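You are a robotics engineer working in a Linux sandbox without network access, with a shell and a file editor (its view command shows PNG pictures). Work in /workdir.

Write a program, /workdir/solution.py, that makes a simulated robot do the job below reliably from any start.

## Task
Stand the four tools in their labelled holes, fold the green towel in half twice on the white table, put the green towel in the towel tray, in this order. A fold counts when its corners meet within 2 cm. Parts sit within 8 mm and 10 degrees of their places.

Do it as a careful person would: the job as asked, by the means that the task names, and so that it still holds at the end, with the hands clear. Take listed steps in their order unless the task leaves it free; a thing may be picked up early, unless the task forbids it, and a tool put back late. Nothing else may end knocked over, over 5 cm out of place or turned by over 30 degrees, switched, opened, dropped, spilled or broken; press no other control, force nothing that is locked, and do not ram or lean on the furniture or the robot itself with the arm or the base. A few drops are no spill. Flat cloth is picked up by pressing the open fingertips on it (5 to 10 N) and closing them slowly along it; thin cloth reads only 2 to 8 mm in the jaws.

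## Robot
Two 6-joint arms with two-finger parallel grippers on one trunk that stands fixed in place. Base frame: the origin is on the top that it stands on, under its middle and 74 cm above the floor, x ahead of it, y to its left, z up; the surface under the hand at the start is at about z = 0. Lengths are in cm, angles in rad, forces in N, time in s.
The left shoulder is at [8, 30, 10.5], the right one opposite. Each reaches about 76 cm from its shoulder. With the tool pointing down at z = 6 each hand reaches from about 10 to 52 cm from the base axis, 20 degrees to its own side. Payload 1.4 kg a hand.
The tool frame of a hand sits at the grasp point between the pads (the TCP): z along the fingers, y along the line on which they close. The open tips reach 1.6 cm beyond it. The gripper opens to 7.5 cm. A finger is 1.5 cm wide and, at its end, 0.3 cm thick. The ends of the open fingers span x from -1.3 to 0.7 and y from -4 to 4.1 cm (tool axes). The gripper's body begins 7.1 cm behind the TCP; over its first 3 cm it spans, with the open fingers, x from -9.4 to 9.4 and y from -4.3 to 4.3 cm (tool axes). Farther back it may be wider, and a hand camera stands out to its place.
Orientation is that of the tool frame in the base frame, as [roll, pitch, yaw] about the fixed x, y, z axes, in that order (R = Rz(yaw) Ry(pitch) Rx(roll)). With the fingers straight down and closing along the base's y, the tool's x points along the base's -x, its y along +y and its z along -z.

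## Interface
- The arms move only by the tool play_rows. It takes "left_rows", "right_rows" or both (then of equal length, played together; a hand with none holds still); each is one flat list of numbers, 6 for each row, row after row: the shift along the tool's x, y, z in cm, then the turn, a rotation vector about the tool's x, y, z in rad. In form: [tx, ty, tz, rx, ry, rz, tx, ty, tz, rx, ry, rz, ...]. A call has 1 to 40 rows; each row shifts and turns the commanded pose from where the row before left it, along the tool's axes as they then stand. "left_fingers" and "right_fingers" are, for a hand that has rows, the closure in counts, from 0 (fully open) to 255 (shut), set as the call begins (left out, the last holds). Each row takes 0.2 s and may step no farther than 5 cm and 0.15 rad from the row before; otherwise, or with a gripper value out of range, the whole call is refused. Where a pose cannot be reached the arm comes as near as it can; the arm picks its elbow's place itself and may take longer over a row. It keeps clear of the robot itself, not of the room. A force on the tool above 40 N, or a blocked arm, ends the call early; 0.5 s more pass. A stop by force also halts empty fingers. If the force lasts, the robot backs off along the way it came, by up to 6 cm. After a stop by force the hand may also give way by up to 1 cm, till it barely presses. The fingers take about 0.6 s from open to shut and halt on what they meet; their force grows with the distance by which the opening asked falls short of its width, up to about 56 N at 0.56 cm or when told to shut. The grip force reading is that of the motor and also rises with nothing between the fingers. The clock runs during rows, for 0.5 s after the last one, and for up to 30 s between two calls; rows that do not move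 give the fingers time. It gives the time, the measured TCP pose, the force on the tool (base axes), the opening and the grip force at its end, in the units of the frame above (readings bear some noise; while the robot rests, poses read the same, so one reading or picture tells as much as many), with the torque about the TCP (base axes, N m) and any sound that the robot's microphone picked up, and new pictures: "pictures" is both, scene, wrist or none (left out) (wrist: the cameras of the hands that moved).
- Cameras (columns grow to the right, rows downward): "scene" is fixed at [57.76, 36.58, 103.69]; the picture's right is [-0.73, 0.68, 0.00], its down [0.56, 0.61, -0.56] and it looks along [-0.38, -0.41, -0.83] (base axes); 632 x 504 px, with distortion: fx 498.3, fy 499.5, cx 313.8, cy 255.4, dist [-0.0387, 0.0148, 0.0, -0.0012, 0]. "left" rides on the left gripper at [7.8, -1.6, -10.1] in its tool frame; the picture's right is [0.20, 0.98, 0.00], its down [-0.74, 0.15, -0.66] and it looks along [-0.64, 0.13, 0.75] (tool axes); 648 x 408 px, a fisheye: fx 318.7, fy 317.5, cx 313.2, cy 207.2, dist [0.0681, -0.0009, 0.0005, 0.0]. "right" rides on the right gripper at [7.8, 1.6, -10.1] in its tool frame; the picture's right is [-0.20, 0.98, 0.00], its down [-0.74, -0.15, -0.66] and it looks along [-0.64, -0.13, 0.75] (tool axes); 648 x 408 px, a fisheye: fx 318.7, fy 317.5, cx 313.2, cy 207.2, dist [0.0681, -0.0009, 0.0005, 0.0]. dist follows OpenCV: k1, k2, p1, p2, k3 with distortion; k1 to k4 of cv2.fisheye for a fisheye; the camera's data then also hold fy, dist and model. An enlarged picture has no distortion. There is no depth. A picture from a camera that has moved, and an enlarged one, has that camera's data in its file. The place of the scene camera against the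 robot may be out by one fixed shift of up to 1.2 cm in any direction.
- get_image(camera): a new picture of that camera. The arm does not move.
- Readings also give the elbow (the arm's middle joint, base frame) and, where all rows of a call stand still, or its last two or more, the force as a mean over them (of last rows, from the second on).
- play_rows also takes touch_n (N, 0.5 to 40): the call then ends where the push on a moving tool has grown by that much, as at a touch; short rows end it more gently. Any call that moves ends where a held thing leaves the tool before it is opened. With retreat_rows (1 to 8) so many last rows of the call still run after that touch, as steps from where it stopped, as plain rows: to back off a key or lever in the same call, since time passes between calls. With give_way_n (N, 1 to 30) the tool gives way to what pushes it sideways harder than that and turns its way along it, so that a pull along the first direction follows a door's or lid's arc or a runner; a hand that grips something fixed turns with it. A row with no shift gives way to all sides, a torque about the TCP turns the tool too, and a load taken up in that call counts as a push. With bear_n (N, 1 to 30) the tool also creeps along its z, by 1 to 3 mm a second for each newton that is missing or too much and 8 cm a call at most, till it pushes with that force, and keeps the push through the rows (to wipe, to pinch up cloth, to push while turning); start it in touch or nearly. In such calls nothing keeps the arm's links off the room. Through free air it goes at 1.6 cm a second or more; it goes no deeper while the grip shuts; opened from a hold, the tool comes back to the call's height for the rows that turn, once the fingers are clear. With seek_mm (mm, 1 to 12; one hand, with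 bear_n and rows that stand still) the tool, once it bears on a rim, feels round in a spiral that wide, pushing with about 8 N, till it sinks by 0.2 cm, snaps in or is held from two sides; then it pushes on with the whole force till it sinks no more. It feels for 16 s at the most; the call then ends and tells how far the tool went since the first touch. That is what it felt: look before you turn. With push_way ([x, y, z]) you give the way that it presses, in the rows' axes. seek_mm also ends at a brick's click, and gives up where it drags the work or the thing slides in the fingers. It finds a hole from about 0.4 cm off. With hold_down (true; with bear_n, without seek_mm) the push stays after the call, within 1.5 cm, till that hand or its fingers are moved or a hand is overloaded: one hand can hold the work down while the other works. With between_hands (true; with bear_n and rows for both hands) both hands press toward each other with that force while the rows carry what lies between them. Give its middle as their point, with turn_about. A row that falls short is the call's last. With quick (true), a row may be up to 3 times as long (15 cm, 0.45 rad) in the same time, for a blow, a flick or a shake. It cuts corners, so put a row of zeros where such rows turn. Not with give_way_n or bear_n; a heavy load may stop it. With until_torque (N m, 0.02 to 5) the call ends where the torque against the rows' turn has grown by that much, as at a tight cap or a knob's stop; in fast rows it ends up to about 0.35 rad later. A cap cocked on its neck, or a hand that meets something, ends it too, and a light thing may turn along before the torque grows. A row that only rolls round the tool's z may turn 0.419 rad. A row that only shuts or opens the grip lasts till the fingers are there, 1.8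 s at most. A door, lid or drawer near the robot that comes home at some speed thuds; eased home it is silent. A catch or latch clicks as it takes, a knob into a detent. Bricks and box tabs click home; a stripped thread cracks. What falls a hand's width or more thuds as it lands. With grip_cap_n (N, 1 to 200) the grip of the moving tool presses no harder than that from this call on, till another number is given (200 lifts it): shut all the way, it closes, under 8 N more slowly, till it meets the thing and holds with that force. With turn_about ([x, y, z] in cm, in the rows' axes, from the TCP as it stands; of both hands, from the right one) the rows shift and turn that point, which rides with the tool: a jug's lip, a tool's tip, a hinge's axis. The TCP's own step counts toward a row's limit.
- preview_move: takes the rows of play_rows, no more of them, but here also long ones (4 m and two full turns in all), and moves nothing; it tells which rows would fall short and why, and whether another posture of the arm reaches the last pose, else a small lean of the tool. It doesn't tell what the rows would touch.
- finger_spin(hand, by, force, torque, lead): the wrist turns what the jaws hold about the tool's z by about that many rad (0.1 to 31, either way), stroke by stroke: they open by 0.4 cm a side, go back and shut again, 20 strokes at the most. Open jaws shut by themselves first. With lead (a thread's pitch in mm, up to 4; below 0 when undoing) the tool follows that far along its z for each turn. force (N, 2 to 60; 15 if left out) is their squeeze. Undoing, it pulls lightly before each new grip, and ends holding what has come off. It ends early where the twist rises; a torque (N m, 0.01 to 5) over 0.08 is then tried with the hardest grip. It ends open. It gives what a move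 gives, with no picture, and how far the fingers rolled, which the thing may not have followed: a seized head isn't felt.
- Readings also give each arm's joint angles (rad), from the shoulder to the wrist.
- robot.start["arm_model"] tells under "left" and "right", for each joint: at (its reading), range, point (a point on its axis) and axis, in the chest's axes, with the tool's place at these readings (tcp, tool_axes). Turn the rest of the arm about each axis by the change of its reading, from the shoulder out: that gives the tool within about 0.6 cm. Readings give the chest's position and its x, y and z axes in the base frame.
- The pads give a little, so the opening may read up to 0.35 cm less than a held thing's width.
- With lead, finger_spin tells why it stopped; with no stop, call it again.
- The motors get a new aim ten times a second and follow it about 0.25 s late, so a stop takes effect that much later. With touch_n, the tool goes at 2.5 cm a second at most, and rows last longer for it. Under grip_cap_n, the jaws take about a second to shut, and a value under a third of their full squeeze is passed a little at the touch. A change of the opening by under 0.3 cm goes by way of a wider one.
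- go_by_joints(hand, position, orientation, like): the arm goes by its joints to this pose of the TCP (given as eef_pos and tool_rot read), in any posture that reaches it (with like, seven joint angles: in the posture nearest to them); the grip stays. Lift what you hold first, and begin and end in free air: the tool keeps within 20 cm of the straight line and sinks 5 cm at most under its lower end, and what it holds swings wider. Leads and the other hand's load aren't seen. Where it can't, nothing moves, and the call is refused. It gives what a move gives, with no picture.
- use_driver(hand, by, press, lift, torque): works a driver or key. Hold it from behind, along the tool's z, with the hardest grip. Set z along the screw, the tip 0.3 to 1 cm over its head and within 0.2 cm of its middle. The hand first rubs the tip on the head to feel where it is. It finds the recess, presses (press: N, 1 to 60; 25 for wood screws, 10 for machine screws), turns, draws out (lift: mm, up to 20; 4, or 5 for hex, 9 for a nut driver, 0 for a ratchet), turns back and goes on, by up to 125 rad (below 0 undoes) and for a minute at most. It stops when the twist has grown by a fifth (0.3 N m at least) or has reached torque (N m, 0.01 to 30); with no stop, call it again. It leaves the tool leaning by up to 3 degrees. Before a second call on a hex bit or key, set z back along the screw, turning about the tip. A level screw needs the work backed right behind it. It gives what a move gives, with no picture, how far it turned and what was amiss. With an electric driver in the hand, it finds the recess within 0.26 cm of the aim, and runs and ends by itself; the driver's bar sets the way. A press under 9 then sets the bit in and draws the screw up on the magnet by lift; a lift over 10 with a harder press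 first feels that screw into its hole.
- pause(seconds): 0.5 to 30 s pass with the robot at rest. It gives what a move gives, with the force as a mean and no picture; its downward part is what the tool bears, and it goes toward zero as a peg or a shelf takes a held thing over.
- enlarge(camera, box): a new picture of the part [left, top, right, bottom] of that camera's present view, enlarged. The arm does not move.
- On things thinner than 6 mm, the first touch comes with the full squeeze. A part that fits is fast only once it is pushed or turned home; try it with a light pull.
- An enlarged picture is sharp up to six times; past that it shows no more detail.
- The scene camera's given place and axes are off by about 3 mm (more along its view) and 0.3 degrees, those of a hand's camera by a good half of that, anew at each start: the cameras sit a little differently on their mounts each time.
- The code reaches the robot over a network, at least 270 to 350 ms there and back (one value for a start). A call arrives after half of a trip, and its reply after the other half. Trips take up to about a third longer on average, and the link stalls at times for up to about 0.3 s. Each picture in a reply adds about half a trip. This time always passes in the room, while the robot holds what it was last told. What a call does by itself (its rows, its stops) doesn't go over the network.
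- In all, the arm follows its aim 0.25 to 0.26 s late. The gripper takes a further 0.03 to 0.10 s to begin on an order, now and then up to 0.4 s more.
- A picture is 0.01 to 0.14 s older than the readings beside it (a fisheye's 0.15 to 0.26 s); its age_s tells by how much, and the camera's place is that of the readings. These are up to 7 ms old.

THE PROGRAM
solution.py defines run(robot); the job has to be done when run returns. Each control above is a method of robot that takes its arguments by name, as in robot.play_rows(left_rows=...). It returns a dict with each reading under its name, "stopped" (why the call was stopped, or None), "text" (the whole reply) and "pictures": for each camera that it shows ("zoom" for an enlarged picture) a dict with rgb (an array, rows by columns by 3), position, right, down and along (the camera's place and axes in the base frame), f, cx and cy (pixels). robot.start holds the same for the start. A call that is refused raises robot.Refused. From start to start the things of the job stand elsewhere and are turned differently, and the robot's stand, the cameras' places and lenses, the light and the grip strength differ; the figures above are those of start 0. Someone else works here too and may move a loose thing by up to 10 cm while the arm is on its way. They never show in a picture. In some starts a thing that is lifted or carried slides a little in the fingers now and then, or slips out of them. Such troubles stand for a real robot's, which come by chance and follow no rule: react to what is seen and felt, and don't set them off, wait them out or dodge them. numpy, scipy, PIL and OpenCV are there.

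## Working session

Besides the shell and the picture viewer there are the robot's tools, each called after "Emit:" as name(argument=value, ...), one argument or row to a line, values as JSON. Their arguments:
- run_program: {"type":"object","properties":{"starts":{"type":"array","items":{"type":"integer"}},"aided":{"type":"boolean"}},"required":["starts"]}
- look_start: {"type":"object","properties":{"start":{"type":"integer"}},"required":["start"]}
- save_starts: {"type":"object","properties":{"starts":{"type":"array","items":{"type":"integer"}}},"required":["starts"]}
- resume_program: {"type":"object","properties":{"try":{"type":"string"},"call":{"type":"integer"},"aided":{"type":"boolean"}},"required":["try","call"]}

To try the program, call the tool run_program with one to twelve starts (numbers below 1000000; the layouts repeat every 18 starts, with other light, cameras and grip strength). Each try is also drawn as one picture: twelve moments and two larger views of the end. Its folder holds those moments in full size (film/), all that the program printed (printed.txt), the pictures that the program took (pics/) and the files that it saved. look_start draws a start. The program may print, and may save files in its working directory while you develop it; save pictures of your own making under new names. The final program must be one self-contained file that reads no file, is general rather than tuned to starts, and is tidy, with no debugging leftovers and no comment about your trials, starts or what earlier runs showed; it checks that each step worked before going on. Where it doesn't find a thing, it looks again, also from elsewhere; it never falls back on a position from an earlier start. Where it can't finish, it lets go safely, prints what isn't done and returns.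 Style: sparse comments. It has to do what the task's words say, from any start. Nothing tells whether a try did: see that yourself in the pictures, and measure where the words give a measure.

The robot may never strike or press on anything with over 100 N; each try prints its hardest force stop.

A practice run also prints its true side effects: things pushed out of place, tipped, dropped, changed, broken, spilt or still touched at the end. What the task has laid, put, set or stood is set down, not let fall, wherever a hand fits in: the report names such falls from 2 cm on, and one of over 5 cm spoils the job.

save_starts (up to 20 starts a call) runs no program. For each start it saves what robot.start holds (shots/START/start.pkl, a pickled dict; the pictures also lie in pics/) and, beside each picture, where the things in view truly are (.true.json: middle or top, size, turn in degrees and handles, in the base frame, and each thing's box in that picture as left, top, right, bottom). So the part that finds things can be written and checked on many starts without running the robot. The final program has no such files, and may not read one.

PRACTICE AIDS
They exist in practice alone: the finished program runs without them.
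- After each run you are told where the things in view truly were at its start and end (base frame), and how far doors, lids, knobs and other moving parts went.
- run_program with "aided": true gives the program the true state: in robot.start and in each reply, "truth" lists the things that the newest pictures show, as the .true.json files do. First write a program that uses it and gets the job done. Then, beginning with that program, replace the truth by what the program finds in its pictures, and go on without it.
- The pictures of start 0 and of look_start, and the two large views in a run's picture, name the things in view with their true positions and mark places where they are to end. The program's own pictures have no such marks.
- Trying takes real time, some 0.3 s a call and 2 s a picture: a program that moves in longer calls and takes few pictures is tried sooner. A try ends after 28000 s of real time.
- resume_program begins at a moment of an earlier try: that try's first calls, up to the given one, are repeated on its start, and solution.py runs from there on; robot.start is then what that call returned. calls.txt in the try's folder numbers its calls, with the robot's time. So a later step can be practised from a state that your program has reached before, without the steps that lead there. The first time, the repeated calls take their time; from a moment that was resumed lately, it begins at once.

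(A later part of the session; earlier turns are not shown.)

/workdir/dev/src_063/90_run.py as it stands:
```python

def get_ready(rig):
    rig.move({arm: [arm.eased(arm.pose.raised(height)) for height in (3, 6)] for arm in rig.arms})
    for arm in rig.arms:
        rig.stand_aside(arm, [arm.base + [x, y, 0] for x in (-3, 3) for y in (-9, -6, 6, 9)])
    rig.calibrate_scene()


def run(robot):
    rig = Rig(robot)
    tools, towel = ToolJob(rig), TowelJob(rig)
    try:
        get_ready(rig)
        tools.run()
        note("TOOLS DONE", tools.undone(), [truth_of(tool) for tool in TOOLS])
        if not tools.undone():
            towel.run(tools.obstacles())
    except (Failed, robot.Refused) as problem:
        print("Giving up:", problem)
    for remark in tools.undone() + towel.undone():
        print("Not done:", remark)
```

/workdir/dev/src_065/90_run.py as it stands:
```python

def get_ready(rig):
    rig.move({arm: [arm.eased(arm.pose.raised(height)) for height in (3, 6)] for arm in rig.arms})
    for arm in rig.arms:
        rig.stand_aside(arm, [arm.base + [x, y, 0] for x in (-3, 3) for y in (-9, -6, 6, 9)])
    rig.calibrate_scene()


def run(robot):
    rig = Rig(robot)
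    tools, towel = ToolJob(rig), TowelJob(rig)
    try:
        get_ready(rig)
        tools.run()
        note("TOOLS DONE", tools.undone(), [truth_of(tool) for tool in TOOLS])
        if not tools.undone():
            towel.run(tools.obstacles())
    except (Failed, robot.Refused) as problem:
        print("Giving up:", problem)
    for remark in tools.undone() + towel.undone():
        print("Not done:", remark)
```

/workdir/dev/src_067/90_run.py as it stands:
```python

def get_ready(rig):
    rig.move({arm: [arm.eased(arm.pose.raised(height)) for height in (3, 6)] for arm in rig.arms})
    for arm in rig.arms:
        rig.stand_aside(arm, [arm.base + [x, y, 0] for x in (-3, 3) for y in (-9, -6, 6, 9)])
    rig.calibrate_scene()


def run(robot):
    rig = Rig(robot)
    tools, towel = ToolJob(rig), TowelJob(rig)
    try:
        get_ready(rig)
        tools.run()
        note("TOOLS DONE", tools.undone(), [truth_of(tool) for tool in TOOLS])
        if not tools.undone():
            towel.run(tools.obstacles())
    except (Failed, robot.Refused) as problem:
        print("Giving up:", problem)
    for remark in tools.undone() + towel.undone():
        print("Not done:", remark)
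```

```bash
cd /workdir && cat src/75_clamps.py src/90_run.py
```

```text
FRONT, OVERHANG, GRIP_DEPTH, LOW_PITCH = TABLE_HIGH[0], 2.1, 2.2, 0.45


def sideways(arm, point, slope, pitch, yaw=0.0):
    """The hand reaching in and down from its own side. The pitch turns the held end up about the line between the hands."""
    rot = turn(yaw * UP) @ turn([0, -pitch, 0]) @ turn(arm.side * (slope - np.pi / 2) * AHEAD) @ pointing(0)
    return Pose(point - rot @ TIP, rot)


def lowest_tip(pose, opening):
    return min(pose.to_world(finger_points(opening, side))[:, 2].min() for side in (1, -1))


class Clamps:
    """Both hands reach in from the sides and hold the corners of the towel's far end flat between their fingers."""

    def __init__(self, hands):
        self.hands, self.rig, self.arms = hands, hands.rig, hands.rig.arms
        self.pitches, self.grips, self.span, self.attitude, self.shut = {}, {}, 0.0, None, False

    def pose(self, arm, point, pitch, yaw=0.0, wanted=0.7):
        """The hand at the slope nearest to the wanted one that it can take."""
        space = Space(arm, self.hands.fixtures, arm.opening)
        for slope in sorted(np.arange(0.7, 1.5, 0.04), key=lambda slope: abs(slope - wanted)):
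            pose = sideways(arm, point, slope, pitch, yaw)
            if arm.margin(pose) > 0.1 and space.room(pose.raised((1.5 if point[0] > FRONT else 0.5) - self.hands.levels[arm])) > 0:
                return pose
        raise Failed(f"out of the {arm.name} hand's reach")

    def go(self, points, step=1.0):
        self.rig.move({arm: [self.pose(arm, point, self.pitches[arm])] for arm, point in points.items()}, step=step)
        self.hands.check_hold()

    def feel(self, arm, way):
        self.hands.stay([arm], rest=8, bear_n=3.5, push_way=(way @ arm.pose.rot).tolist())

    def come_beside(self, arm, shape, corner):
        """Feels for the table's top and its edge, and gives the place for the fingertips at the corner."""
        beside = at([FRONT + 2.4, corner.to_world([-1.8, 1, 0])[1]], 0)
        pitch = self.pitches[arm] = next((pitch for pitch in np.arange(0, LOW_PITCH, 0.05)
                                          if arm.margin(sideways(arm, beside + 3 * UP, 0.7, pitch)) > 0.12), LOW_PITCH)
        above = self.pose(arm, corner.to_world([0, OVERHANG + 3, 5.8]), pitch, wanted=1.0)
        self.rig.travel(Space(arm, self.hands.around(arm)), above, jaws=6.0)
        self.rig.go(arm, above.raised(1.4 - lowest_tip(above, arm.opening)))
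        self.feel(arm, -UP)
        level = lowest_tip(arm.pose, arm.opening)
        self.hands.levels[arm] = np.clip(level, -1.2, 1.2)
        beside += [0, self.hands.offset(arm, shape, corner.to_world([1, 3, 0]))[1], self.hands.levels[arm] - 0.3]
        self.rig.go(arm, above.raised(0.5), self.pose(arm, beside + 4 * UP, pitch + 0.1))
        self.go({arm: beside})
        self.feel(arm, -AHEAD)
        beside[0] = tip_of(arm)[0] + 0.3
        note("felt", arm.name, level, pitch, beside)
        self.rig.settle({arm: self.pose(arm, beside, pitch)}, 0.15, 2)
        return beside - [0, arm.side * (GRIP_DEPTH + 1.8), 0]

    def grip(self, shape, corners):
        spots = {arm: self.come_beside(arm, shape, corners[arm]) for arm in self.arms}
        self.go(spots)
        self.go(spots)
        dev_look(self.hands, corners, "around")  #DEV
        self.hands.stay(self.arms, jaws=0, grip_cap_n=7, rest=6)
        self.hands.stay(self.arms, jaws=0, grip_cap_n=200)
        self.hands.holding, self.attitude, self.shut = set(self.arms), (LOW_PITCH, 0), True
        self.grips = {arm: at(tip_of(arm) - corners[arm].pos, self.hands.levels[arm]) for arm in self.arms}
        self.span = (tip_of(self.rig.left) - tip_of(self.rig.right))[1]
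        note("gripped", [arm.opening for arm in corners], list(self.grips.values()), self.span)
        dev_look(self.hands, corners, "clamped")  #DEV
        self.hands.check_hold()

    def abreast(self, middle, yaw):
        return {arm: middle + arm.side * self.span / 2 * heading(yaw + np.pi / 2) + self.hands.levels[arm] * UP
                for arm in self.arms}

    def middle(self):
        return np.mean([tip_of(arm) - self.hands.levels[arm] * UP for arm in self.arms], 0)

    def carry(self, *stations):
        """Each station gives the point between the hands, their pitch and their yaw."""
        stations = [np.hstack(station) for station in [(self.middle(), *self.attitude), *stations]]
        steps = np.vstack([np.linspace(a, b, int(norm(b - a) / 2.5) + 2)[1:] for a, b in zip(stations, stations[1:])])
        reply = self.rig.move({arm: [self.pose(arm, self.abreast(step[:3], step[4])[arm], *step[3:]) for step in steps]
                               for arm in self.arms}, step=1.5, rest=2)
        self.attitude = min(steps, key=lambda step: norm(step[:3] - self.middle()))[3:]
        self.hands.check_hold()
        if reply["stopped"]:
            raise Failed(reply["stopped"].split(";")[0])

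    def draw_in(self, length, y):
        """Lets the cloth hang before the table and draws it in over the edge, until its free end lies on the table."""
        self.carry(([FRONT + 5, y, length + 0.7], 1.5, 0))
        dev_look(self.hands, [], "hanging")  #DEV
        self.carry(([FRONT + 5, y, length - 10], 1.4, 0), ([FRONT - 10, y, 0.45 * length], 1.1, 0),
                   ([FRONT + 1 - 0.76 * length, y, 0.43 * length], LOW_PITCH, 0))
        dev_look(self.hands, [], "drawn in")  #DEV

    def over(self, corners, back, height):
        points = {arm: corners[arm].pos + self.grips[arm] + [-back, 0, height] for arm in self.arms}
        excess = (points[self.rig.left] - points[self.rig.right])[1] - self.span
        return {arm: point - [0, arm.side * excess / 2, 0] for arm, point in points.items()}

    def lay_on(self, corners):
        """Brings the held corners forward onto these."""
        self.carry((np.mean(list(self.over(corners, 7, 6.5).values()), 0), LOW_PITCH, 0))
        self.go(self.over(corners, 1.2, 2))
        self.shift_to(self.over(corners, 0.2, 1.4))
        dev_look(self.hands, self.arms, "low")  #DEV
        self.leave_flat(0)

    def shift_to(self, points):
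        """The last small step. It leaves the hands' distance alone, which would only strain the taut cloth."""
        steps = {arm: point - tip_of(arm) for arm, point in points.items()}
        sideward = np.mean(list(steps.values()), 0)[1]
        self.rig.move({arm: [arm.pose.moved([step[0], sideward, step[2]])] for arm, step in steps.items()}, step=0.5)

    def release(self):
        self.hands.holding, self.shut = set(), False
        self.hands.stay(self.arms, jaws=1.4, rest=1)
        self.rig.move({arm: [arm.pose.moved([0, arm.side * aside, up]) for aside, up in ((1, 0.7), (3, 2))]
                       for arm in self.arms}, step=0.8)
        self.rig.lift(self.arms, 4, jaws=4.0, step=0.8)
        dev_look(self.hands, self.arms, "opened")  #DEV

    def leave_flat(self, floor):
        """Lets go and pats down the corners, which the fingers have bent up."""
        yaw = self.attitude[1]
        spots = {arm: at(tip_of(arm), self.hands.levels[arm] + floor) for arm in self.arms}
        self.release()
        self.rig.move({arm: [self.pose(arm, spot + aside * arm.side * heading(yaw + np.pi / 2) + up * UP, LOW_PITCH, yaw, 0.95)
                             for aside, up in ((1, 5.5), (-1, 4), (0.8, 1.8), (0.9, 0))] for arm, spot in spots.items()},
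                      step=1.0, jaws=0.4, rest=3)
        dev_look(self.hands, self.arms, "patting")  #DEV
        self.rig.lift(self.arms, 6, step=1.0)
        dev_look(self.hands, self.arms, "patted")  #DEV

    def let_go(self):
        """Draws whatever is still held onto the table and releases it."""
        if self.shut:
            self.hands.holding = set()
            with suppress(Failed):
                self.carry(([36, min(self.middle()[1], -6), max(self.middle()[2] / 2, 8)], 0.8, 0),
                           ([30, min(self.middle()[1], -6), 3], LOW_PITCH, 0))
            self.release()



def get_ready(rig):
    rig.lift(rig.arms, 6)
    for arm in rig.arms:
        rig.stand_aside(arm, [arm.base + [x, y, 0] for x in (-3, 3) for y in (-9, -6, 6, 9)])
    rig.calibrate_scene()


def run(robot):
    rig = Rig(robot)
    tools, towel = ToolJob(rig), TowelJob(rig)
    try:
        get_ready(rig)
        tools.run()
        note("TOOLS DONE", tools.undone(), [truth_of(tool) for tool in TOOLS])
        if not tools.undone():
            towel.run(tools.obstacles())
    except (Failed, robot.Refused) as problem:
        print("Giving up:", problem)
    for remark in tools.undone() + towel.undone():
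        print("Not done:", remark)
```

```bash
cd /workdir && cat src/70_hands.py
```

```text
TIP, AHEAD = vec(0.2, 0, 1.6), heading(0)
WORK_AREA = Map([18, -50], [50, 6], 5.0).points()
PINCH_PRESS_N, LEVEL_PRESS_N, EMPTY = 8, 11, 0.07


def tip_of(arm):
    return arm.pose.to_world(TIP)


def hand_at(point, yaw, tilt=0.0):
    rot = pointing(yaw, tilt)
    return Pose(point - rot @ TIP, rot)


def drawn_back(pose, height):
    """The hand moved along its fingers until its tips are at this height."""
    return pose.moved(pose.rot[:, 2] * (height - pose.to_world(TIP)[2]) / pose.rot[2, 2])


def reaching(arm, point, yaw, lean=0.0):
    """The hand with its fingertips at the point, tipped outward as far as it has to be; None if out of reach."""
    outward = bearing(point - arm.base)
    pose = hand_at(point, outward + np.clip(wrap(yaw - outward), -1.9, 1.9)).turned(turn(lean * heading(yaw)), point)
    return arm.eased(pose, 0.06, TIP, heading(yaw)) or arm.eased(pose, 0.06, TIP)


class Pinch:
    """A place to pinch the cloth, aimed by a corner near it. The ridge that it raises runs along the hand's yaw."""

    def __init__(self, point, yaw, jaws, corner, frames=()):
        self.point, self.yaw, self.jaws, self.corner, self.frames = point, wrap(yaw), jaws, corner, frames

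    def path(self, pose):
        """Where a hand goes that draws the cloth along from the first of the frames through the others."""
        return [Pose(frame.to_world(self.frames[0].to_local(pose.pos)), frame.rot @ self.frames[0].rot.T @ pose.rot)
                for frame in self.frames[1:]]


class Hands:
    """Pinches, moves and releases cloth."""

    def __init__(self, rig):
        self.rig, self.fixtures, self.obstacles, self.holding = rig, [], [], set()
        self.levels, self.yaws, self.leans = (dict.fromkeys(rig.arms, 0.0) for _ in range(3))
        self.misses = 0

    def other(self, arm):
        return self.rig.left if arm is self.rig.right else self.rig.right

    def around(self, arm):
        centres, radii = all_balls(self.other(arm), self.other(arm).pose)
        return self.obstacles + [lambda points: (cdist(points, centres) - radii).min(1) - 1.0]

    def stance(self, arm, pinch, offset=0.0, spare=0.14):
        """The most upright hand that has both fingertips on the table at the pinch; None if there is none."""
        space = Space(arm, self.obstacles, pinch.jaws)
        for tilt in sorted(np.linspace(-0.45, 0.45, 31), key=abs):
            pose = hand_at(pinch.point + offset, pinch.yaw, tilt)
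            if all(min(arm.margin(pose), arm.margin(pose.raised(1.5))) > spare < space.room(pose.moved(0.6 * UP - offset))
                   for pose in [pose] + pinch.path(pose)):
                return pose
        return None

    def feasible(self, arm, point, yaws, *details):
        """The pinch with the first of the yaws that the arm can take; None if there is none."""
        options = (Pinch(point, yaw, *details) for yaw in yaws)
        return next((option for option in options if self.stance(arm, option)), None)

    def offset(self, arm, shape, corner, expected=None):
        """How far off a corner of the towel lies by the arm's readings, judged by the hand's own camera."""
        view, around = self.rig.hand_view(arm), 0.0 if expected is None else expected
        view.pos = view.pos - around
        offset = shape.offset_in(view, corner, self.levels[arm] + 0.1)
        if offset is None and expected is None:
            raise Failed("the towel is no longer as it was")
        return expected if offset is None else around + offset

    def come_down(self, shape, pinches):
        for arm, pinch in pinches.items():
            self.yaws[arm], self.leans[arm] = pinch.yaw, 0.0
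            space = Space(arm, self.around(arm), max(pinch.jaws, arm.opening))
            self.rig.travel(space, reaching(arm, pinch.point + 5 * UP, pinch.yaw), jaws=pinch.jaws, rest=1)
        return {arm: self.offset(arm, shape, pinch.corner) for arm, pinch in pinches.items()}

    def pinch(self, shape, pinches, within=0.8):
        """Takes the cloth and tells where the fingers came down on it."""
        offsets = self.come_down(shape, pinches)
        for attempt in range(3):
            eased = self.press(pinches, offsets)
            self.level_fingers(pinches)
            self.levels.update({arm: np.clip(tip_of(arm)[2] - 0.1, -1.2, 1.2) for arm in pinches})
            errors = {arm: at(tip_of(arm) - self.offset(arm, shape, pinch.corner, offsets[arm]) - pinch.point, 0)
                      for arm, pinch in pinches.items()}
            note("down", [(arm.name, errors[arm][:2], self.levels[arm], self.leans[arm]) for arm in pinches])
            if attempt == 2 or all(norm(np.cross(errors[arm], heading(pinch.yaw))) < within for arm, pinch in pinches.items()):
                break
            self.ease_off(eased)
            offsets = {arm: offsets[arm] - errors[arm] for arm in pinches}
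        self.stay(pinches, rest=2, bear_n=PINCH_PRESS_N)
        self.stay(pinches, rest=3, bear_n=PINCH_PRESS_N, jaws=0, grip_cap_n=7)
        self.stay(pinches, jaws=0, grip_cap_n=200)
        self.holding |= set(pinches)
        self.ease_off(eased)
        note("gripped", [arm.opening for arm in pinches], Cs())
        self.misses = (self.misses + 1) % 4
        self.check_hold()
        self.misses = 0
        return {arm: pinch.point + errors[arm] for arm, pinch in pinches.items()}

    def shove(self, shape, pinches):
        """Draws the towel over the table under the open fingertips. The joints' lag is taken back before they lift."""
        eased = self.press(pinches, self.come_down(shape, pinches))
        if len(pinches) == 1:
            self.level_fingers(pinches)
        paths, strains = {arm: pinch.path(arm.pose) for arm, pinch in pinches.items()}, dict.fromkeys(pinches, 0.0)
        self.rig.move(paths, step=0.9, bear_n=5)
        for _ in range(4):
            lags = {arm: at(path[-1].pos - arm.pose.pos, 0) for arm, path in paths.items()}
            note("lag", list(lags.values()))
            if max(map(norm, lags.values())) < 0.3:
                break
            self.rig.move({arm: [arm.pose.moved(lag)] for arm, lag in lags.items()}, bear_n=5)
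            strains = {arm: strains[arm] + lags[arm] for arm in pinches}
        note("shoved", [(tip_of(arm), arm.force, arm.margin(arm.pose)) for arm in pinches], Cs())
        self.rig.move({arm: [arm.pose.moved(0.3 * UP - strain)] for arm, strain in strains.items()})
        self.ease_off(eased)
        self.rig.lift(pinches, 5)

    def face(self, arm, tip, yaw, distance):
        """Looks along yaw at the towel that hangs from the other hand; gives the camera's place and its ray to the tip."""
        plumb = tip_of(self.other(arm))
        space = Space(arm, self.around(arm) + [rod(tip, plumb, distance / 2)])
        self.rig.travel(space, hand_at(tip - distance * heading(yaw) + 2 * UP, yaw, 1.2), jaws=FULL_OPENING, rest=2)
        view = self.rig.hand_view(arm)
        return view.pos, lowest_ray(view, plumb)

    def sight_tip(self, arm, tip):
        """Finds the lowest point of the hanging towel from two places, lowering the towel until it is about at tip."""
        for _ in range(3):
            (first, first_ray), (place, ray) = (self.face(arm, tip, bearing(tip - arm.base) + side, 14) for side in (-0.4, 0.05))
            reach = np.linalg.lstsq(np.c_[-first_ray, ray][:2], (first - place)[:2], rcond=None)[0][1]
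            plumb = (tip_of(self.other(arm)) - place)[:2] @ ray[:2]
            seen = place + np.clip(reach, plumb - 10, plumb + 10) * ray
            note("sighted", seen, reach - plumb, Cs())
            if seen[2] < tip[2] + 5:
                return seen
            self.carry({self.other(arm): [tip_of(self.other(arm)) - (seen - tip) * UP]}, rest=3)
        raise Failed("the towel's lowest corner is not to be made out")

    def catch(self, arm, tip, yaw, depth):
        """Grips the lowest point of the hanging towel, from below so that no other cloth gets between the fingers."""
        way = heading(yaw)
        place, ray = self.face(arm, tip, yaw, 8)
        tip = tip + np.clip(place + ray * norm((tip - place)[:2]) - tip, -2, 2)
        note("near", tip, yaw, Cs())
        aims = (hand_at(tip + (1.3 + depth) * way + depth * UP, yaw, tilt) for tilt in np.linspace(1.95, 1.3, 14))
        space = Space(arm, self.obstacles)
        aim = next((aim for aim in aims if min(space.room(aim), space.room(aim.moved(-8 * way))) > 1), None)
        if aim is None:
            return False
        self.rig.go(arm, aim.moved(-7.5 * way), aim, step=1.0)
        self.rig.settle({arm: aim}, 0.2)
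        dev_look(self, [arm], "around")  #DEV
        self.stay([arm], jaws=0, grip_cap_n=8, rest=8)
        note("caught %.2f" % arm.opening, Cs())
        if arm.opening < 0.7:
            self.stay([arm], jaws=0, grip_cap_n=200)
        if EMPTY <= arm.opening < 0.7:
            self.holding.add(arm)
        else:
            self.stay([arm], jaws=FULL_OPENING, grip_cap_n=200)
        self.yaws[arm] = yaw
        self.rig.go(arm, aim.moved(3 * UP - 8 * way if arm in self.holding else -12 * way), step=2.0)
        return arm in self.holding

    def press(self, pinches, offsets):
        """Presses the fingertips down. Gives for each hand the step that takes the strain off its joints again."""
        aims = {arm: self.stance(arm, pinch, offsets[arm], 0.05) for arm, pinch in pinches.items()}
        if not all(aims.values()):
            raise Failed("the towel is out of reach")
        aims = {arm: aim.turned(turn(self.leans[arm] * heading(pinches[arm].yaw)), aim.to_world(TIP)) for arm, aim in aims.items()}
        aims = {arm: drawn_back(aim.raised(self.levels[arm]), self.levels[arm] + 1.4) for arm, aim in aims.items()}
        braces = {arm: arm.braced(aim, PINCH_PRESS_N) for arm, aim in aims.items()}
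        self.rig.move({arm: [aim] for arm, aim in aims.items()}, step=1.2)
        self.rig.settle(aims, 0.15, 1 if self.holding else 3)
        self.rig.move({arm: [aim] * 4 + [aim.toward(drawn_back(braces[arm], aim.to_world(TIP)[2]), part)
                                         for part in np.linspace(0, 1, 8)] for arm, aim in aims.items()},
                      rest=2, bear_n=PINCH_PRESS_N)
        return {arm: Pose(aim.pos - braces[arm].pos + UP, aim.rot @ braces[arm].rot.T) for arm, aim in aims.items()}

    def ease_off(self, steps):
        self.rig.move({arm: [Pose(arm.pose.pos + step.pos, step.rot @ arm.pose.rot)] for arm, step in steps.items()}, step=1.2)

    def level_fingers(self, arms):
        """Leans each pressing hand in ever smaller steps away from the fingertip that bears, until both do."""
        steps = dict.fromkeys(arms, 0.0)
        for _ in range(10):
            pending = [arm for arm in arms if not 0 < abs(steps[arm]) < 0.012 and abs(self.leans[arm]) < 0.19]
            if not pending:
                return
            for arm in pending:
                torque = (arm.torque - np.cross(tip_of(arm) - arm.pose.pos, arm.force) / 100) @ heading(self.yaws[arm])
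                steps[arm] = np.copysign(steps[arm] / (2 if torque * steps[arm] < 0 else 1) or 0.04, torque)
            self.lean({arm: steps[arm] * (arm in pending) for arm in arms}, bear_n=LEVEL_PRESS_N)

    def lean(self, angles, **options):
        for arm, angle in angles.items():
            self.leans[arm] += angle
        self.rig.move({arm: [arm.pose.turned(turn(angle * heading(self.yaws[arm])), tip_of(arm))]
                       for arm, angle in angles.items()}, rest=2, **options)

    def check_hold(self):
        for arm in self.holding:
            if arm.opening < EMPTY:
                raise Failed(f"the {arm.name} hand does not hold the towel")

    def stay(self, arms, **options):
        return self.rig.move({arm: [arm.pose] for arm in arms}, **options)

    def carry(self, tracks, yaws=None, step=2.0, **options):
        """Moves the fingertips through the points in step with each other, turning the hands on the way."""
        tracks = {arm: np.array([tip_of(arm), *points]) for arm, points in tracks.items()}
        run = np.r_[0, np.cumsum(np.max([np.linalg.norm(np.diff(t, axis=0), axis=1) for t in tracks.values()], 0))]
        marks = np.linspace(0, run[-1], int(run[-1] / step) + 2)
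        paths = {}
        for arm, track in tracks.items():
            points = np.transpose([np.interp(marks, run, axis) for axis in track.T])
            angles = np.linspace(self.yaws[arm], (yaws or self.yaws)[arm], len(marks))
            paths[arm] = [reaching(arm, point, yaw) for point, yaw in zip(points[1:], angles[1:])]
            if not all(paths[arm]) or min(map(Space(arm, self.fixtures, arm.opening).room, paths[arm])) < 0:
                raise Failed(f"no clear way for the {arm.name} hand")
        self.yaws.update(yaws or {})
        reply = self.rig.move(paths, step=1.5 * step, **options)
        self.check_hold()
        if reply["stopped"]:
            raise Failed(reply["stopped"].split(";")[0])

    def tighten(self, most):
        """Draws the right hand away until the cloth between the hands is taut, and gives their distance."""
        left, right = self.rig.arms
        for _ in range(7):
            span = tip_of(right) - tip_of(left)
            pulls = vec(left.force @ unit(span), -right.force @ unit(span))
            note("taut?", norm(span), pulls)
            if norm(span) > most - 0.7 or pulls.min() > 2 and pulls.mean() > 3.5:
                break
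            self.carry({left: [tip_of(left)], right: [tip_of(right) + min(2, most - norm(span)) * unit(span)]}, rest=3)
        return norm(tip_of(right) - tip_of(left))

    def lay(self, ends, way, profile):
        """Draws the hanging cloth along way and down; the profile gives distances before the ends and heights."""
        self.carry({arm: [at(end - back * way, self.levels[arm] + height) for back, height in profile]
                    for arm, end in ends.items()}, step=1.6, rest=1)

    def hang(self, points, yaws):
        self.carry({arm: [at(tip_of(arm), max(tip_of(arm)[2], point[2] / 3)), point] for arm, point in points.items()},
                   yaws, rest=3)
        note("hanging", [arm.opening for arm in points], Cs())
        if VERBOSE: self.rig.zoom(box_corners(np.mean(list(points.values()), 0) * [1, 1, 0.5], [10, 12 * len(points), 15]))  #DEV

    def release(self, arms):
        self.holding -= set(arms)
        if arms:
            self.stay(arms, jaws=4.5, rest=2)
            self.rig.lift(arms, 6)

    def let_go(self):
        """Lowers whatever is still held onto the table, opens and lifts the hands."""
        held = [arm for arm in self.rig.arms if arm in self.holding and arm.opening >= EMPTY and tip_of(arm)[2] > 3]
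        self.holding = set()
        for arm in self.rig.arms:
            with suppress(Failed):
                if held and arm not in held:
                    self.rig.stand_aside(arm, WORK_AREA, self.around(arm), always=True)
        with suppress(Failed):
            spots = {arm: at(np.clip(tip_of(arm), [26, -28, 0], [32, -12, 0]), 2) for arm in held}
            if held:
                self.carry({arm: [at(spot, tip_of(arm)[2] - 2), spot] for arm, spot in spots.items()})
        with suppress(Failed):
            self.release([arm for arm in self.rig.arms if arm.opening < 3 or tip_of(arm)[2] < 3])
```

```bash
cd /workdir && cat src/60_cloth.py src/55_tray.py src/30_rig.py
```

```text
TOWEL_SHORT, TOWEL_LONG = 28.0, 38.5
TOWEL_DIAGONAL, TOWEL_AREA = np.hypot(TOWEL_SHORT, TOWEL_LONG), TOWEL_SHORT * TOWEL_LONG
TABLE = Map(TABLE_LOW, TABLE_HIGH + [7, 0], 0.2)


def green_in(view):
    return (grown(colour_mask(view, "green"), 3) & colour_mask(view, "green", 0.8)).astype(np.float32)


class Corner:
    def __init__(self, pos, inward, angle):
        self.pos, self.inward, self.angle = pos, inward, angle

    def inset(self, distance):
        return self.pos + distance * self.inward


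class Edge:
    """The straight line between two corners of the outline, from the left one to the right one."""

    def __init__(self, shape, ends):
        self.right, self.left = sorted(ends, key=lambda corner: corner.pos[1])
        self.middle, self.length = (self.left.pos + self.right.pos) / 2, norm(self.right.pos - self.left.pos)
        self.along = unit(self.right.pos - self.left.pos)
        self.inward = np.cross(UP, self.along) * np.sign(np.cross(UP, self.along) @ (self.left.inward + self.right.inward))
        depths = shape.depth(np.linspace(self.left.pos, self.right.pos, 40))
        self.free, self.follows_cloth = depths < 1.6, depths.min() > -2.5
        self.square = [corner for corner, side in ((self.left, 1), (self.right, -1)) if abs(corner.angle - 1.6) < 0.35
                       and corner.inward @ unit(side * self.along + self.inward) > np.cos(0.25)]
        self.clean = len(self.square) == 2 and abs(depths - 1).max() < 1.9 and abs(self.length - TOWEL_LONG) < 1.6


class Shape:
    """The towel's outline on the table."""

    def __init__(self, view, mask):
        self.view, self.mask = view, mask
        inside, outside = (np.maximum(ndimage.distance_transform_edt(part) - 0.5, 0) for part in (mask, ~mask))
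        self.depths = ndimage.gaussian_filter((inside - outside) * TABLE.cell, 0.8)
        self.area = mask.sum() * TABLE.cell ** 2
        self.middle = at(TABLE.xy[mask].mean(0), 0)
        rim = ndimage.gaussian_filter1d(TABLE.low + outline(mask)[:, ::-1] * TABLE.cell, 1.0, axis=0, mode="wrap")
        run = np.r_[0, np.cumsum(np.linalg.norm(np.diff(rim, axis=0), axis=1))]
        steps = np.arange(0, run[-1], 0.2)
        self.rim = np.c_[np.interp(steps, run, rim[:, 0]), np.interp(steps, run, rim[:, 1]), 0 * steps]

    def corners(self, widest=2.4):
        """The outline's outward bends, each with the angle between its sides."""
        before, after = (unit(np.roll(self.rim, steps, 0) - self.rim) for steps in (18, -18))
        angles = np.arccos(np.clip((before * after).sum(1), -1, 1))
        sharpest = np.flatnonzero((angles == ndimage.minimum_filter1d(angles, 25, mode="wrap")) & (angles < widest))
        found = [Corner(self.rim[i], unit(before[i] + after[i]), angles[i]) for i in sharpest]
        return [corner for corner in found if self.depth(corner.inset(0.7)) > 0]

    def nearest_corner(self, point):
        return min(self.corners(3.0), key=lambda corner: norm(corner.pos - point)).inset(1.5)

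    def depth(self, points):
        """How far inside the outline the points are."""
        cells = TABLE.cells(points)
        return ndimage.map_coordinates(self.depths, cells.reshape(-1, 2).T, order=1, mode="nearest").reshape(cells.shape[:-1])

    def edges(self):
        return [Edge(self, ends) for ends in combinations(self.corners(), 2)]

    def rim_from(self, starts, way):
        """Where the outline is crossed on the way out from these points."""
        tracks = starts[:, None] + np.arange(0, 45, 0.05)[:, None] * way
        return tracks[np.arange(len(starts)), np.argmin(self.depth(tracks) > 0, 1)]

    def side(self, starts, way):
        """A point of the straight side that is met on the way out from these points, and its outward direction."""
        dx, dy, x, y = cv2.fitLine(self.rim_from(starts, way)[:, :2].astype(np.float32), cv2.DIST_L1, 0, 0.01, 0.01).ravel()
        return vec(x, y, 0), vec(dy, -dx, 0) * np.sign(vec(dy, -dx, 0) @ way)

    def end(self, inside, way, across):
        """The frame at the corner of a strip that lies toward way and across; x runs along the end, y into the strip."""
        point, way = self.side(inside + np.linspace(-3, 3, 15)[:, None] * across, way)
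        beside, across = self.side(point - np.linspace(1.5, 8, 15)[:, None] * way, across)
        point, way = self.side(beside - np.linspace(1.5, 12, 15)[:, None] * across, way)
        corner = np.linalg.lstsq([way, across], [point @ way, beside @ across], rcond=None)[0]
        return Pose(corner, np.c_[unit(across @ way * way - across), -way, UP])

    def seam(self, edge):
        """How plainly a dark line follows the edge where it crosses the cloth."""
        band = np.linspace(edge.left.pos, edge.right.pos, 300)[:, None] + np.linspace(-2, 2, 61)[:, None] * edge.inward
        shade = np.log(sample(self.view.rgb[..., 1].astype(np.float32), self.view.project(band)) + 8)
        groove = ndimage.gaussian_filter(shade, (4, 4)) - ndimage.gaussian_filter(shade, (4, 1))
        inside = self.depth(band) > 1.0
        return float((groove * inside).max(1)[inside[:, 30]].mean()) if inside[:, 30].any() else 0.0

    def offset_in(self, view, point, level, slack=4.0):
        """How far off the outline around the point appears in a hand's picture, or None if it looks different."""
        near = Map(point - 5 - slack, point + 5 + slack, 0.1)
        margin = int(slack / near.cell)
        known = near.picture(view, level, (~view.blind).astype(np.float32))
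        seen = (2 * near.picture(view, level, green_in(view)) - 1) * known
        expected = 2 * sample(self.mask.astype(np.float32), TABLE.cells(near.xy)[..., ::-1]) - 1
        weight = np.exp(-((near.xy - point[:2]) ** 2).sum(-1) / 18).astype(np.float32)
        inner = np.s_[margin:-margin, margin:-margin]
        match = cv2.matchTemplate(seen, (expected * weight)[inner], cv2.TM_CCORR)
        match /= cv2.matchTemplate(known, weight[inner], cv2.TM_CCORR) + 1
        shifts = (np.moveaxis(np.indices(match.shape), 0, -1) - margin) * near.cell
        best = np.unravel_index(np.argmax(match - 0.003 * (shifts ** 2).sum(-1)), match.shape)
        note("match", shifts[best], match[best])
        return at(shifts[best], 0) if match[best] > 0.68 and abs(shifts[best]).max() < slack - 0.15 else None


class Oblong:
    """The rectangle around an outline, with its axes nearest to those of the base."""

    def __init__(self, shape):
        middle, _, degrees = cv2.minAreaRect(shape.rim[:, :2].astype(np.float32))
        self.shape, self.pose = shape, Pose(at(middle, 0), turn(UP * wrap(np.radians(degrees), np.pi / 2)))
        self.ahead, self.leftward, _ = self.pose.rot.T
        self.size = np.ptp(self.pose.to_local(shape.rim), axis=0)
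        self.fill = shape.area / self.size[:2].prod()


def lowest_ray(view, plumb):
    """The ray to the lowest point of the towel that hangs from plumb, scaled to reach out one cm on the level."""
    rays = np.vstack([np.empty((0, 3))] + [view.rays(pixels_of(blob)) for blob in blobs(green_in(view) > 0.5, 80)])
    rays /= np.linalg.norm(rays[:, :2], axis=1, keepdims=True)
    points = view.pos + rays * norm((plumb - view.pos)[:2])
    rays = rays[(np.linalg.norm((points - plumb)[:, :2], axis=1) < 15) & (points[:, 2] > 6)]
    if not len(rays):
        raise Failed("the lifted towel is not to be seen")
    return rays[rays[:, 2] < rays[:, 2].min() + 0.006].mean(0)


def find_towel(view):
    found = blobs(closed(TABLE.picture(view, 0.2, green_in(view)) > 0.5, 1), 40 / TABLE.cell ** 2)
    return Shape(view, ndimage.binary_fill_holes(found[0])) if found else None


# Tray frame: on the table under its middle, x along its length.
TRAY_HALF, TRAY_HEIGHT, TRAY_FLOOR = vec(13.0, 10.7), 2.5, 0.4
TRAY = box_corners([0, 0, TRAY_HEIGHT / 2], at(TRAY_HALF, TRAY_HEIGHT / 2))
QUADRANTS = np.array([[1, 1, 0], [-1, 1, 0], [-1, -1, 0], [1, -1, 0]])


def tray_contrast(view, shade, middles, yaw, gap):
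    """How much darker it is inside the tray's outline than outside, for each place of its middle."""
    corners = (QUADRANTS * at(TRAY_HALF, 0)) @ turn(UP * yaw).T
    sides = []
    for a, b in zip(corners, np.roll(corners, 1, 0)):
        edge, outward = middles[:, None] + np.linspace(a, b, 14)[2:-2], unit(a + b)
        edge[..., 2] = TRAY_HEIGHT * ((view.pos - edge) @ outward < 0)
        steps = sample(shade, view.project(edge + gap * outward)) - sample(shade, view.project(edge - gap * outward))
        sides.append(np.nan_to_num(np.tanh(steps / 0.8) * view.shows(view.project(edge), 8)).mean(1))
    return np.mean(sides, 0)


def find_tray(view):
    shade = np.log(cv2.GaussianBlur(view.rgb.mean(2).astype(np.float32), (0, 0), 0.7) + 6)
    shade[view.blind | grown(colour_mask(view, "green"), 2)] = np.nan
    middles, yaws = Map(TABLE_LOW + 9, TABLE_HIGH - 6, 1.2).points(), np.arange(0, np.pi, 0.08)
    for gap in (1.0, 0.5, 0.3):
        scores = np.array([tray_contrast(view, shade, middles, yaw, gap) for yaw in yaws])
        turned, placed = np.unravel_index(np.argmax(scores), scores.shape)
        middle, yaw = middles[placed], yaws[turned]
        middles, yaws = Map(middle - gap, middle + gap, gap / 5).points(), yaw + gap * np.linspace(-0.08, 0.08, 9)
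    return Pose(middle, turn(UP * wrap(yaw, np.pi))) if scores.max() > 0.38 else None


class Arm(Kinematics):
    def __init__(self, name, start):
        super().__init__(start["arm_model"][name])
        self.name = name
        self.read(start)

    def read(self, reply):
        if self.name + "_eef_pos" not in reply:
            return
        rot = Rotation.from_euler("xyz", reply[self.name + "_tool_rot"]).as_matrix()
        self.pose = Pose(reply[self.name + "_eef_pos"], rot)
        self.joints = self.from_reading(reply[self.name + "_joint angles"])
        self.force = np.array(reply.get(self.name + "_mean force", reply[self.name + "_ft_force"]), float)
        self.torque = np.array(reply[self.name + "_torque"], float)
        self.opening = reply[self.name + "_gripper_width"]


class Rig:
    """The robot, with moves given as poses in the base frame."""

    def __init__(self, robot):
        self.robot = robot
        self.left, self.right = Arm("left", robot.start), Arm("right", robot.start)
        self.arms = (self.left, self.right)
        self.scene = View(robot.start["pictures"]["scene"])

    def call(self, control, **arguments):
        reply = getattr(self.robot, control)(**arguments)
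        for arm in self.arms:
            arm.read(reply)
        return reply

    def move(self, paths, step=3.0, swing=0.13, jaws=None, rest=0, **options):
        """Plays one list of poses for each moving arm, at most step cm and swing rad a row."""
        poses = {arm: [arm.pose] for arm in paths}
        for goals in zip(*paths.values()):
            legs = [(poses[arm], poses[arm][-1], goal) for arm, goal in zip(paths, goals)]
            count = int(max(max(norm(b.pos - a.pos) / step, a.angle_to(b) / swing) for _, a, b in legs)) + 1
            for track, a, b in legs:
                track.extend(a.toward(b, (i + 1) / count) for i in range(count))
        rows = {arm: [[*a.to_local(b.pos), *rotvec(a.rot.T @ b.rot)] for a, b in zip(track, track[1:])]
                + [[0.0] * 6] * rest for arm, track in poses.items()}
        for first in range(0, len(next(iter(rows.values()))), 40):
            for arm in paths:
                options[arm.name + "_rows"] = np.round(rows[arm][first:first + 40], 5).ravel().tolist()
                if jaws is not None:
                    opening = jaws[arm] if isinstance(jaws, dict) else jaws
                    options[arm.name + "_fingers"] = int(round(255 * (1 - opening / FULL_OPENING)))
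            reply = self.call("play_rows", **options)
            if reply["stopped"]:
                break
        return reply

    def go(self, arm, *poses, **options):
        return self.move({arm: poses}, **options)

    def lift(self, arms, height, **options):
        self.move({arm: [arm.eased(arm.pose.raised(part * height)) or arm.pose for part in (0.5, 1)] for arm in arms}, **options)

    def settle(self, goals, within=0.08, tries=3):
        """Takes up the lag of the soft joints."""
        for _ in range(tries):
            if max(norm(arm.pose.pos - goal.pos) for arm, goal in goals.items()) > within:
                self.move({arm: [goal] for arm, goal in goals.items()})

    def travel(self, space, goal, **options):
        for _ in range(2):
            reply = self.go(space.arm, *space.route(goal), **options)
            if reply["stopped"]:
                raise Failed(reply["stopped"].split(";")[0])
            if norm(space.arm.pose.pos - goal.pos) < 1.5:
                return
        raise Failed(f"the {space.arm.name} hand did not arrive")

    def hides(self, arm, pose, points):
        """The share of the points that the arm would hide from the scene camera."""
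        centres, radii = all_balls(arm, pose)
        return np.mean([(from_segment(centres, point, self.scene.pos) - radii).min() < 1.5 for point in points])

    def stand_aside(self, arm, points, obstacles=(), always=False):
        """Folds the arm up over its base if that shows the scene camera more of the points."""
        space = Space(arm, obstacles, arm.opening)
        folded = [Pose(arm.base + 15 * heading(yaw) + 18 * UP, pointing(yaw, 0.33)) for yaw in np.linspace(-2, 2, 21)]
        poses = [arm.pose] * (not always) + [pose for pose in folded if space.room(pose) > 2
                                             and not (always and abs(pose.pos[1]) < abs(arm.base[1]) - 1)]
        goal = min(poses, key=lambda pose: self.hides(arm, pose, points) + 0.0003 * norm(pose.pos - arm.pose.pos),
                   default=arm.pose)
        if norm(goal.pos - arm.pose.pos) > 1.5:
            self.travel(space, goal, step=4.0)

    def hand_view(self, arm):
        view = View(self.call("get_image", camera=arm.name)["pictures"][arm.name])
        view.blind = grown(hand_outline(view, arm), 5)
        return view

    def scene_view(self):
        return self.from_scene(self.call("get_image", camera="scene")["pictures"]["scene"])

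    def zoom(self, points):
        """An enlarged scene picture that holds these points."""
        pixels = np.clip(self.scene.project(points), 0, self.scene.size - 1)
        box = [*np.floor(pixels.min(0)), *np.ceil(pixels.max(0))]
        return self.from_scene(self.call("enlarge", camera="scene", box=[int(v) for v in box])["pictures"]["zoom"])

    def from_scene(self, picture):
        view = View(picture)
        view.pos, view.rot = self.scene.pos, self.scene.rot
        hidden = np.zeros(view.blind.shape, np.uint8)
        for arm in self.arms:
            hidden |= grown(hand_outline(view, arm), view.scale(arm.pose.pos))
            for centre, radius in zip(*all_balls(arm, arm.pose)):
                pixel = np.clip(view.project(centre), -9000, 9000).astype(int)
                cv2.circle(hidden, pixel.tolist(), int((radius + 1) * view.scale(centre)), 1, -1)
        view.blind = hidden > 0
        return view

    def calibrate_scene(self):
        """Corrects the scene camera's place by the arms' drilled base plates."""
        view = self.scene_view()
        sightings = [(arm.base, plate_pixel(view, arm.base)) for arm in self.arms]
        pos, rot = view.pos, view.rot

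        def errors(x):
            view.pos, view.rot = pos + 0.7 * x[:3], turn(0.004 * x[3:]) @ rot
            return np.concatenate([x] + [(view.project(base) - seen) / 0.4 for base, seen in sightings
                                         if seen is not None])
        errors(least_squares(errors, np.zeros(6)).x)
        note("scene shift", view.pos - pos, [s is not None for _, s in sightings])
        self.scene = view


def hand_outline(view, arm):
    parts = [finger_points(arm.opening, 1), finger_points(arm.opening, -1), PALM]
    return np.any([view.covered_by(arm.pose.to_world(part)) for part in parts], 0)


def plate_pixel(view, base):
    def band(image):
        image = image.astype(np.float32)
        return cv2.GaussianBlur(image, (0, 0), 1.5) - cv2.GaussianBlur(image, (0, 0), 4)

    area, slack = Map(base - [8, 14.5, 0], base + [8, 14.5, 0], 0.1), 30
    x, y = np.moveaxis(abs(area.xy - base[:2]), -1, 0)
    light = (x > 3.5) | (y > 10) | (np.hypot(x - 2, abs(y - 7) - 2) < 0.3)
    pattern = (band(light) * (y > 4.3))[slack:-slack, slack:-slack]
    inside = shrunk(area.picture(view, image=np.ones(view.rgb.shape[:2], np.uint8)), 8)
    seen = np.clip(band(np.log(area.picture(view).mean(2) + 10)), -0.2, 0.2) * inside
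    _, score, _, (column, row) = cv2.minMaxLoc(cv2.matchTemplate(seen, pattern, cv2.TM_CCORR) / (pattern ** 2).sum())
    return view.project(base + vec(row - slack, column - slack, 0) * area.cell) if score > 0.15 else None
```

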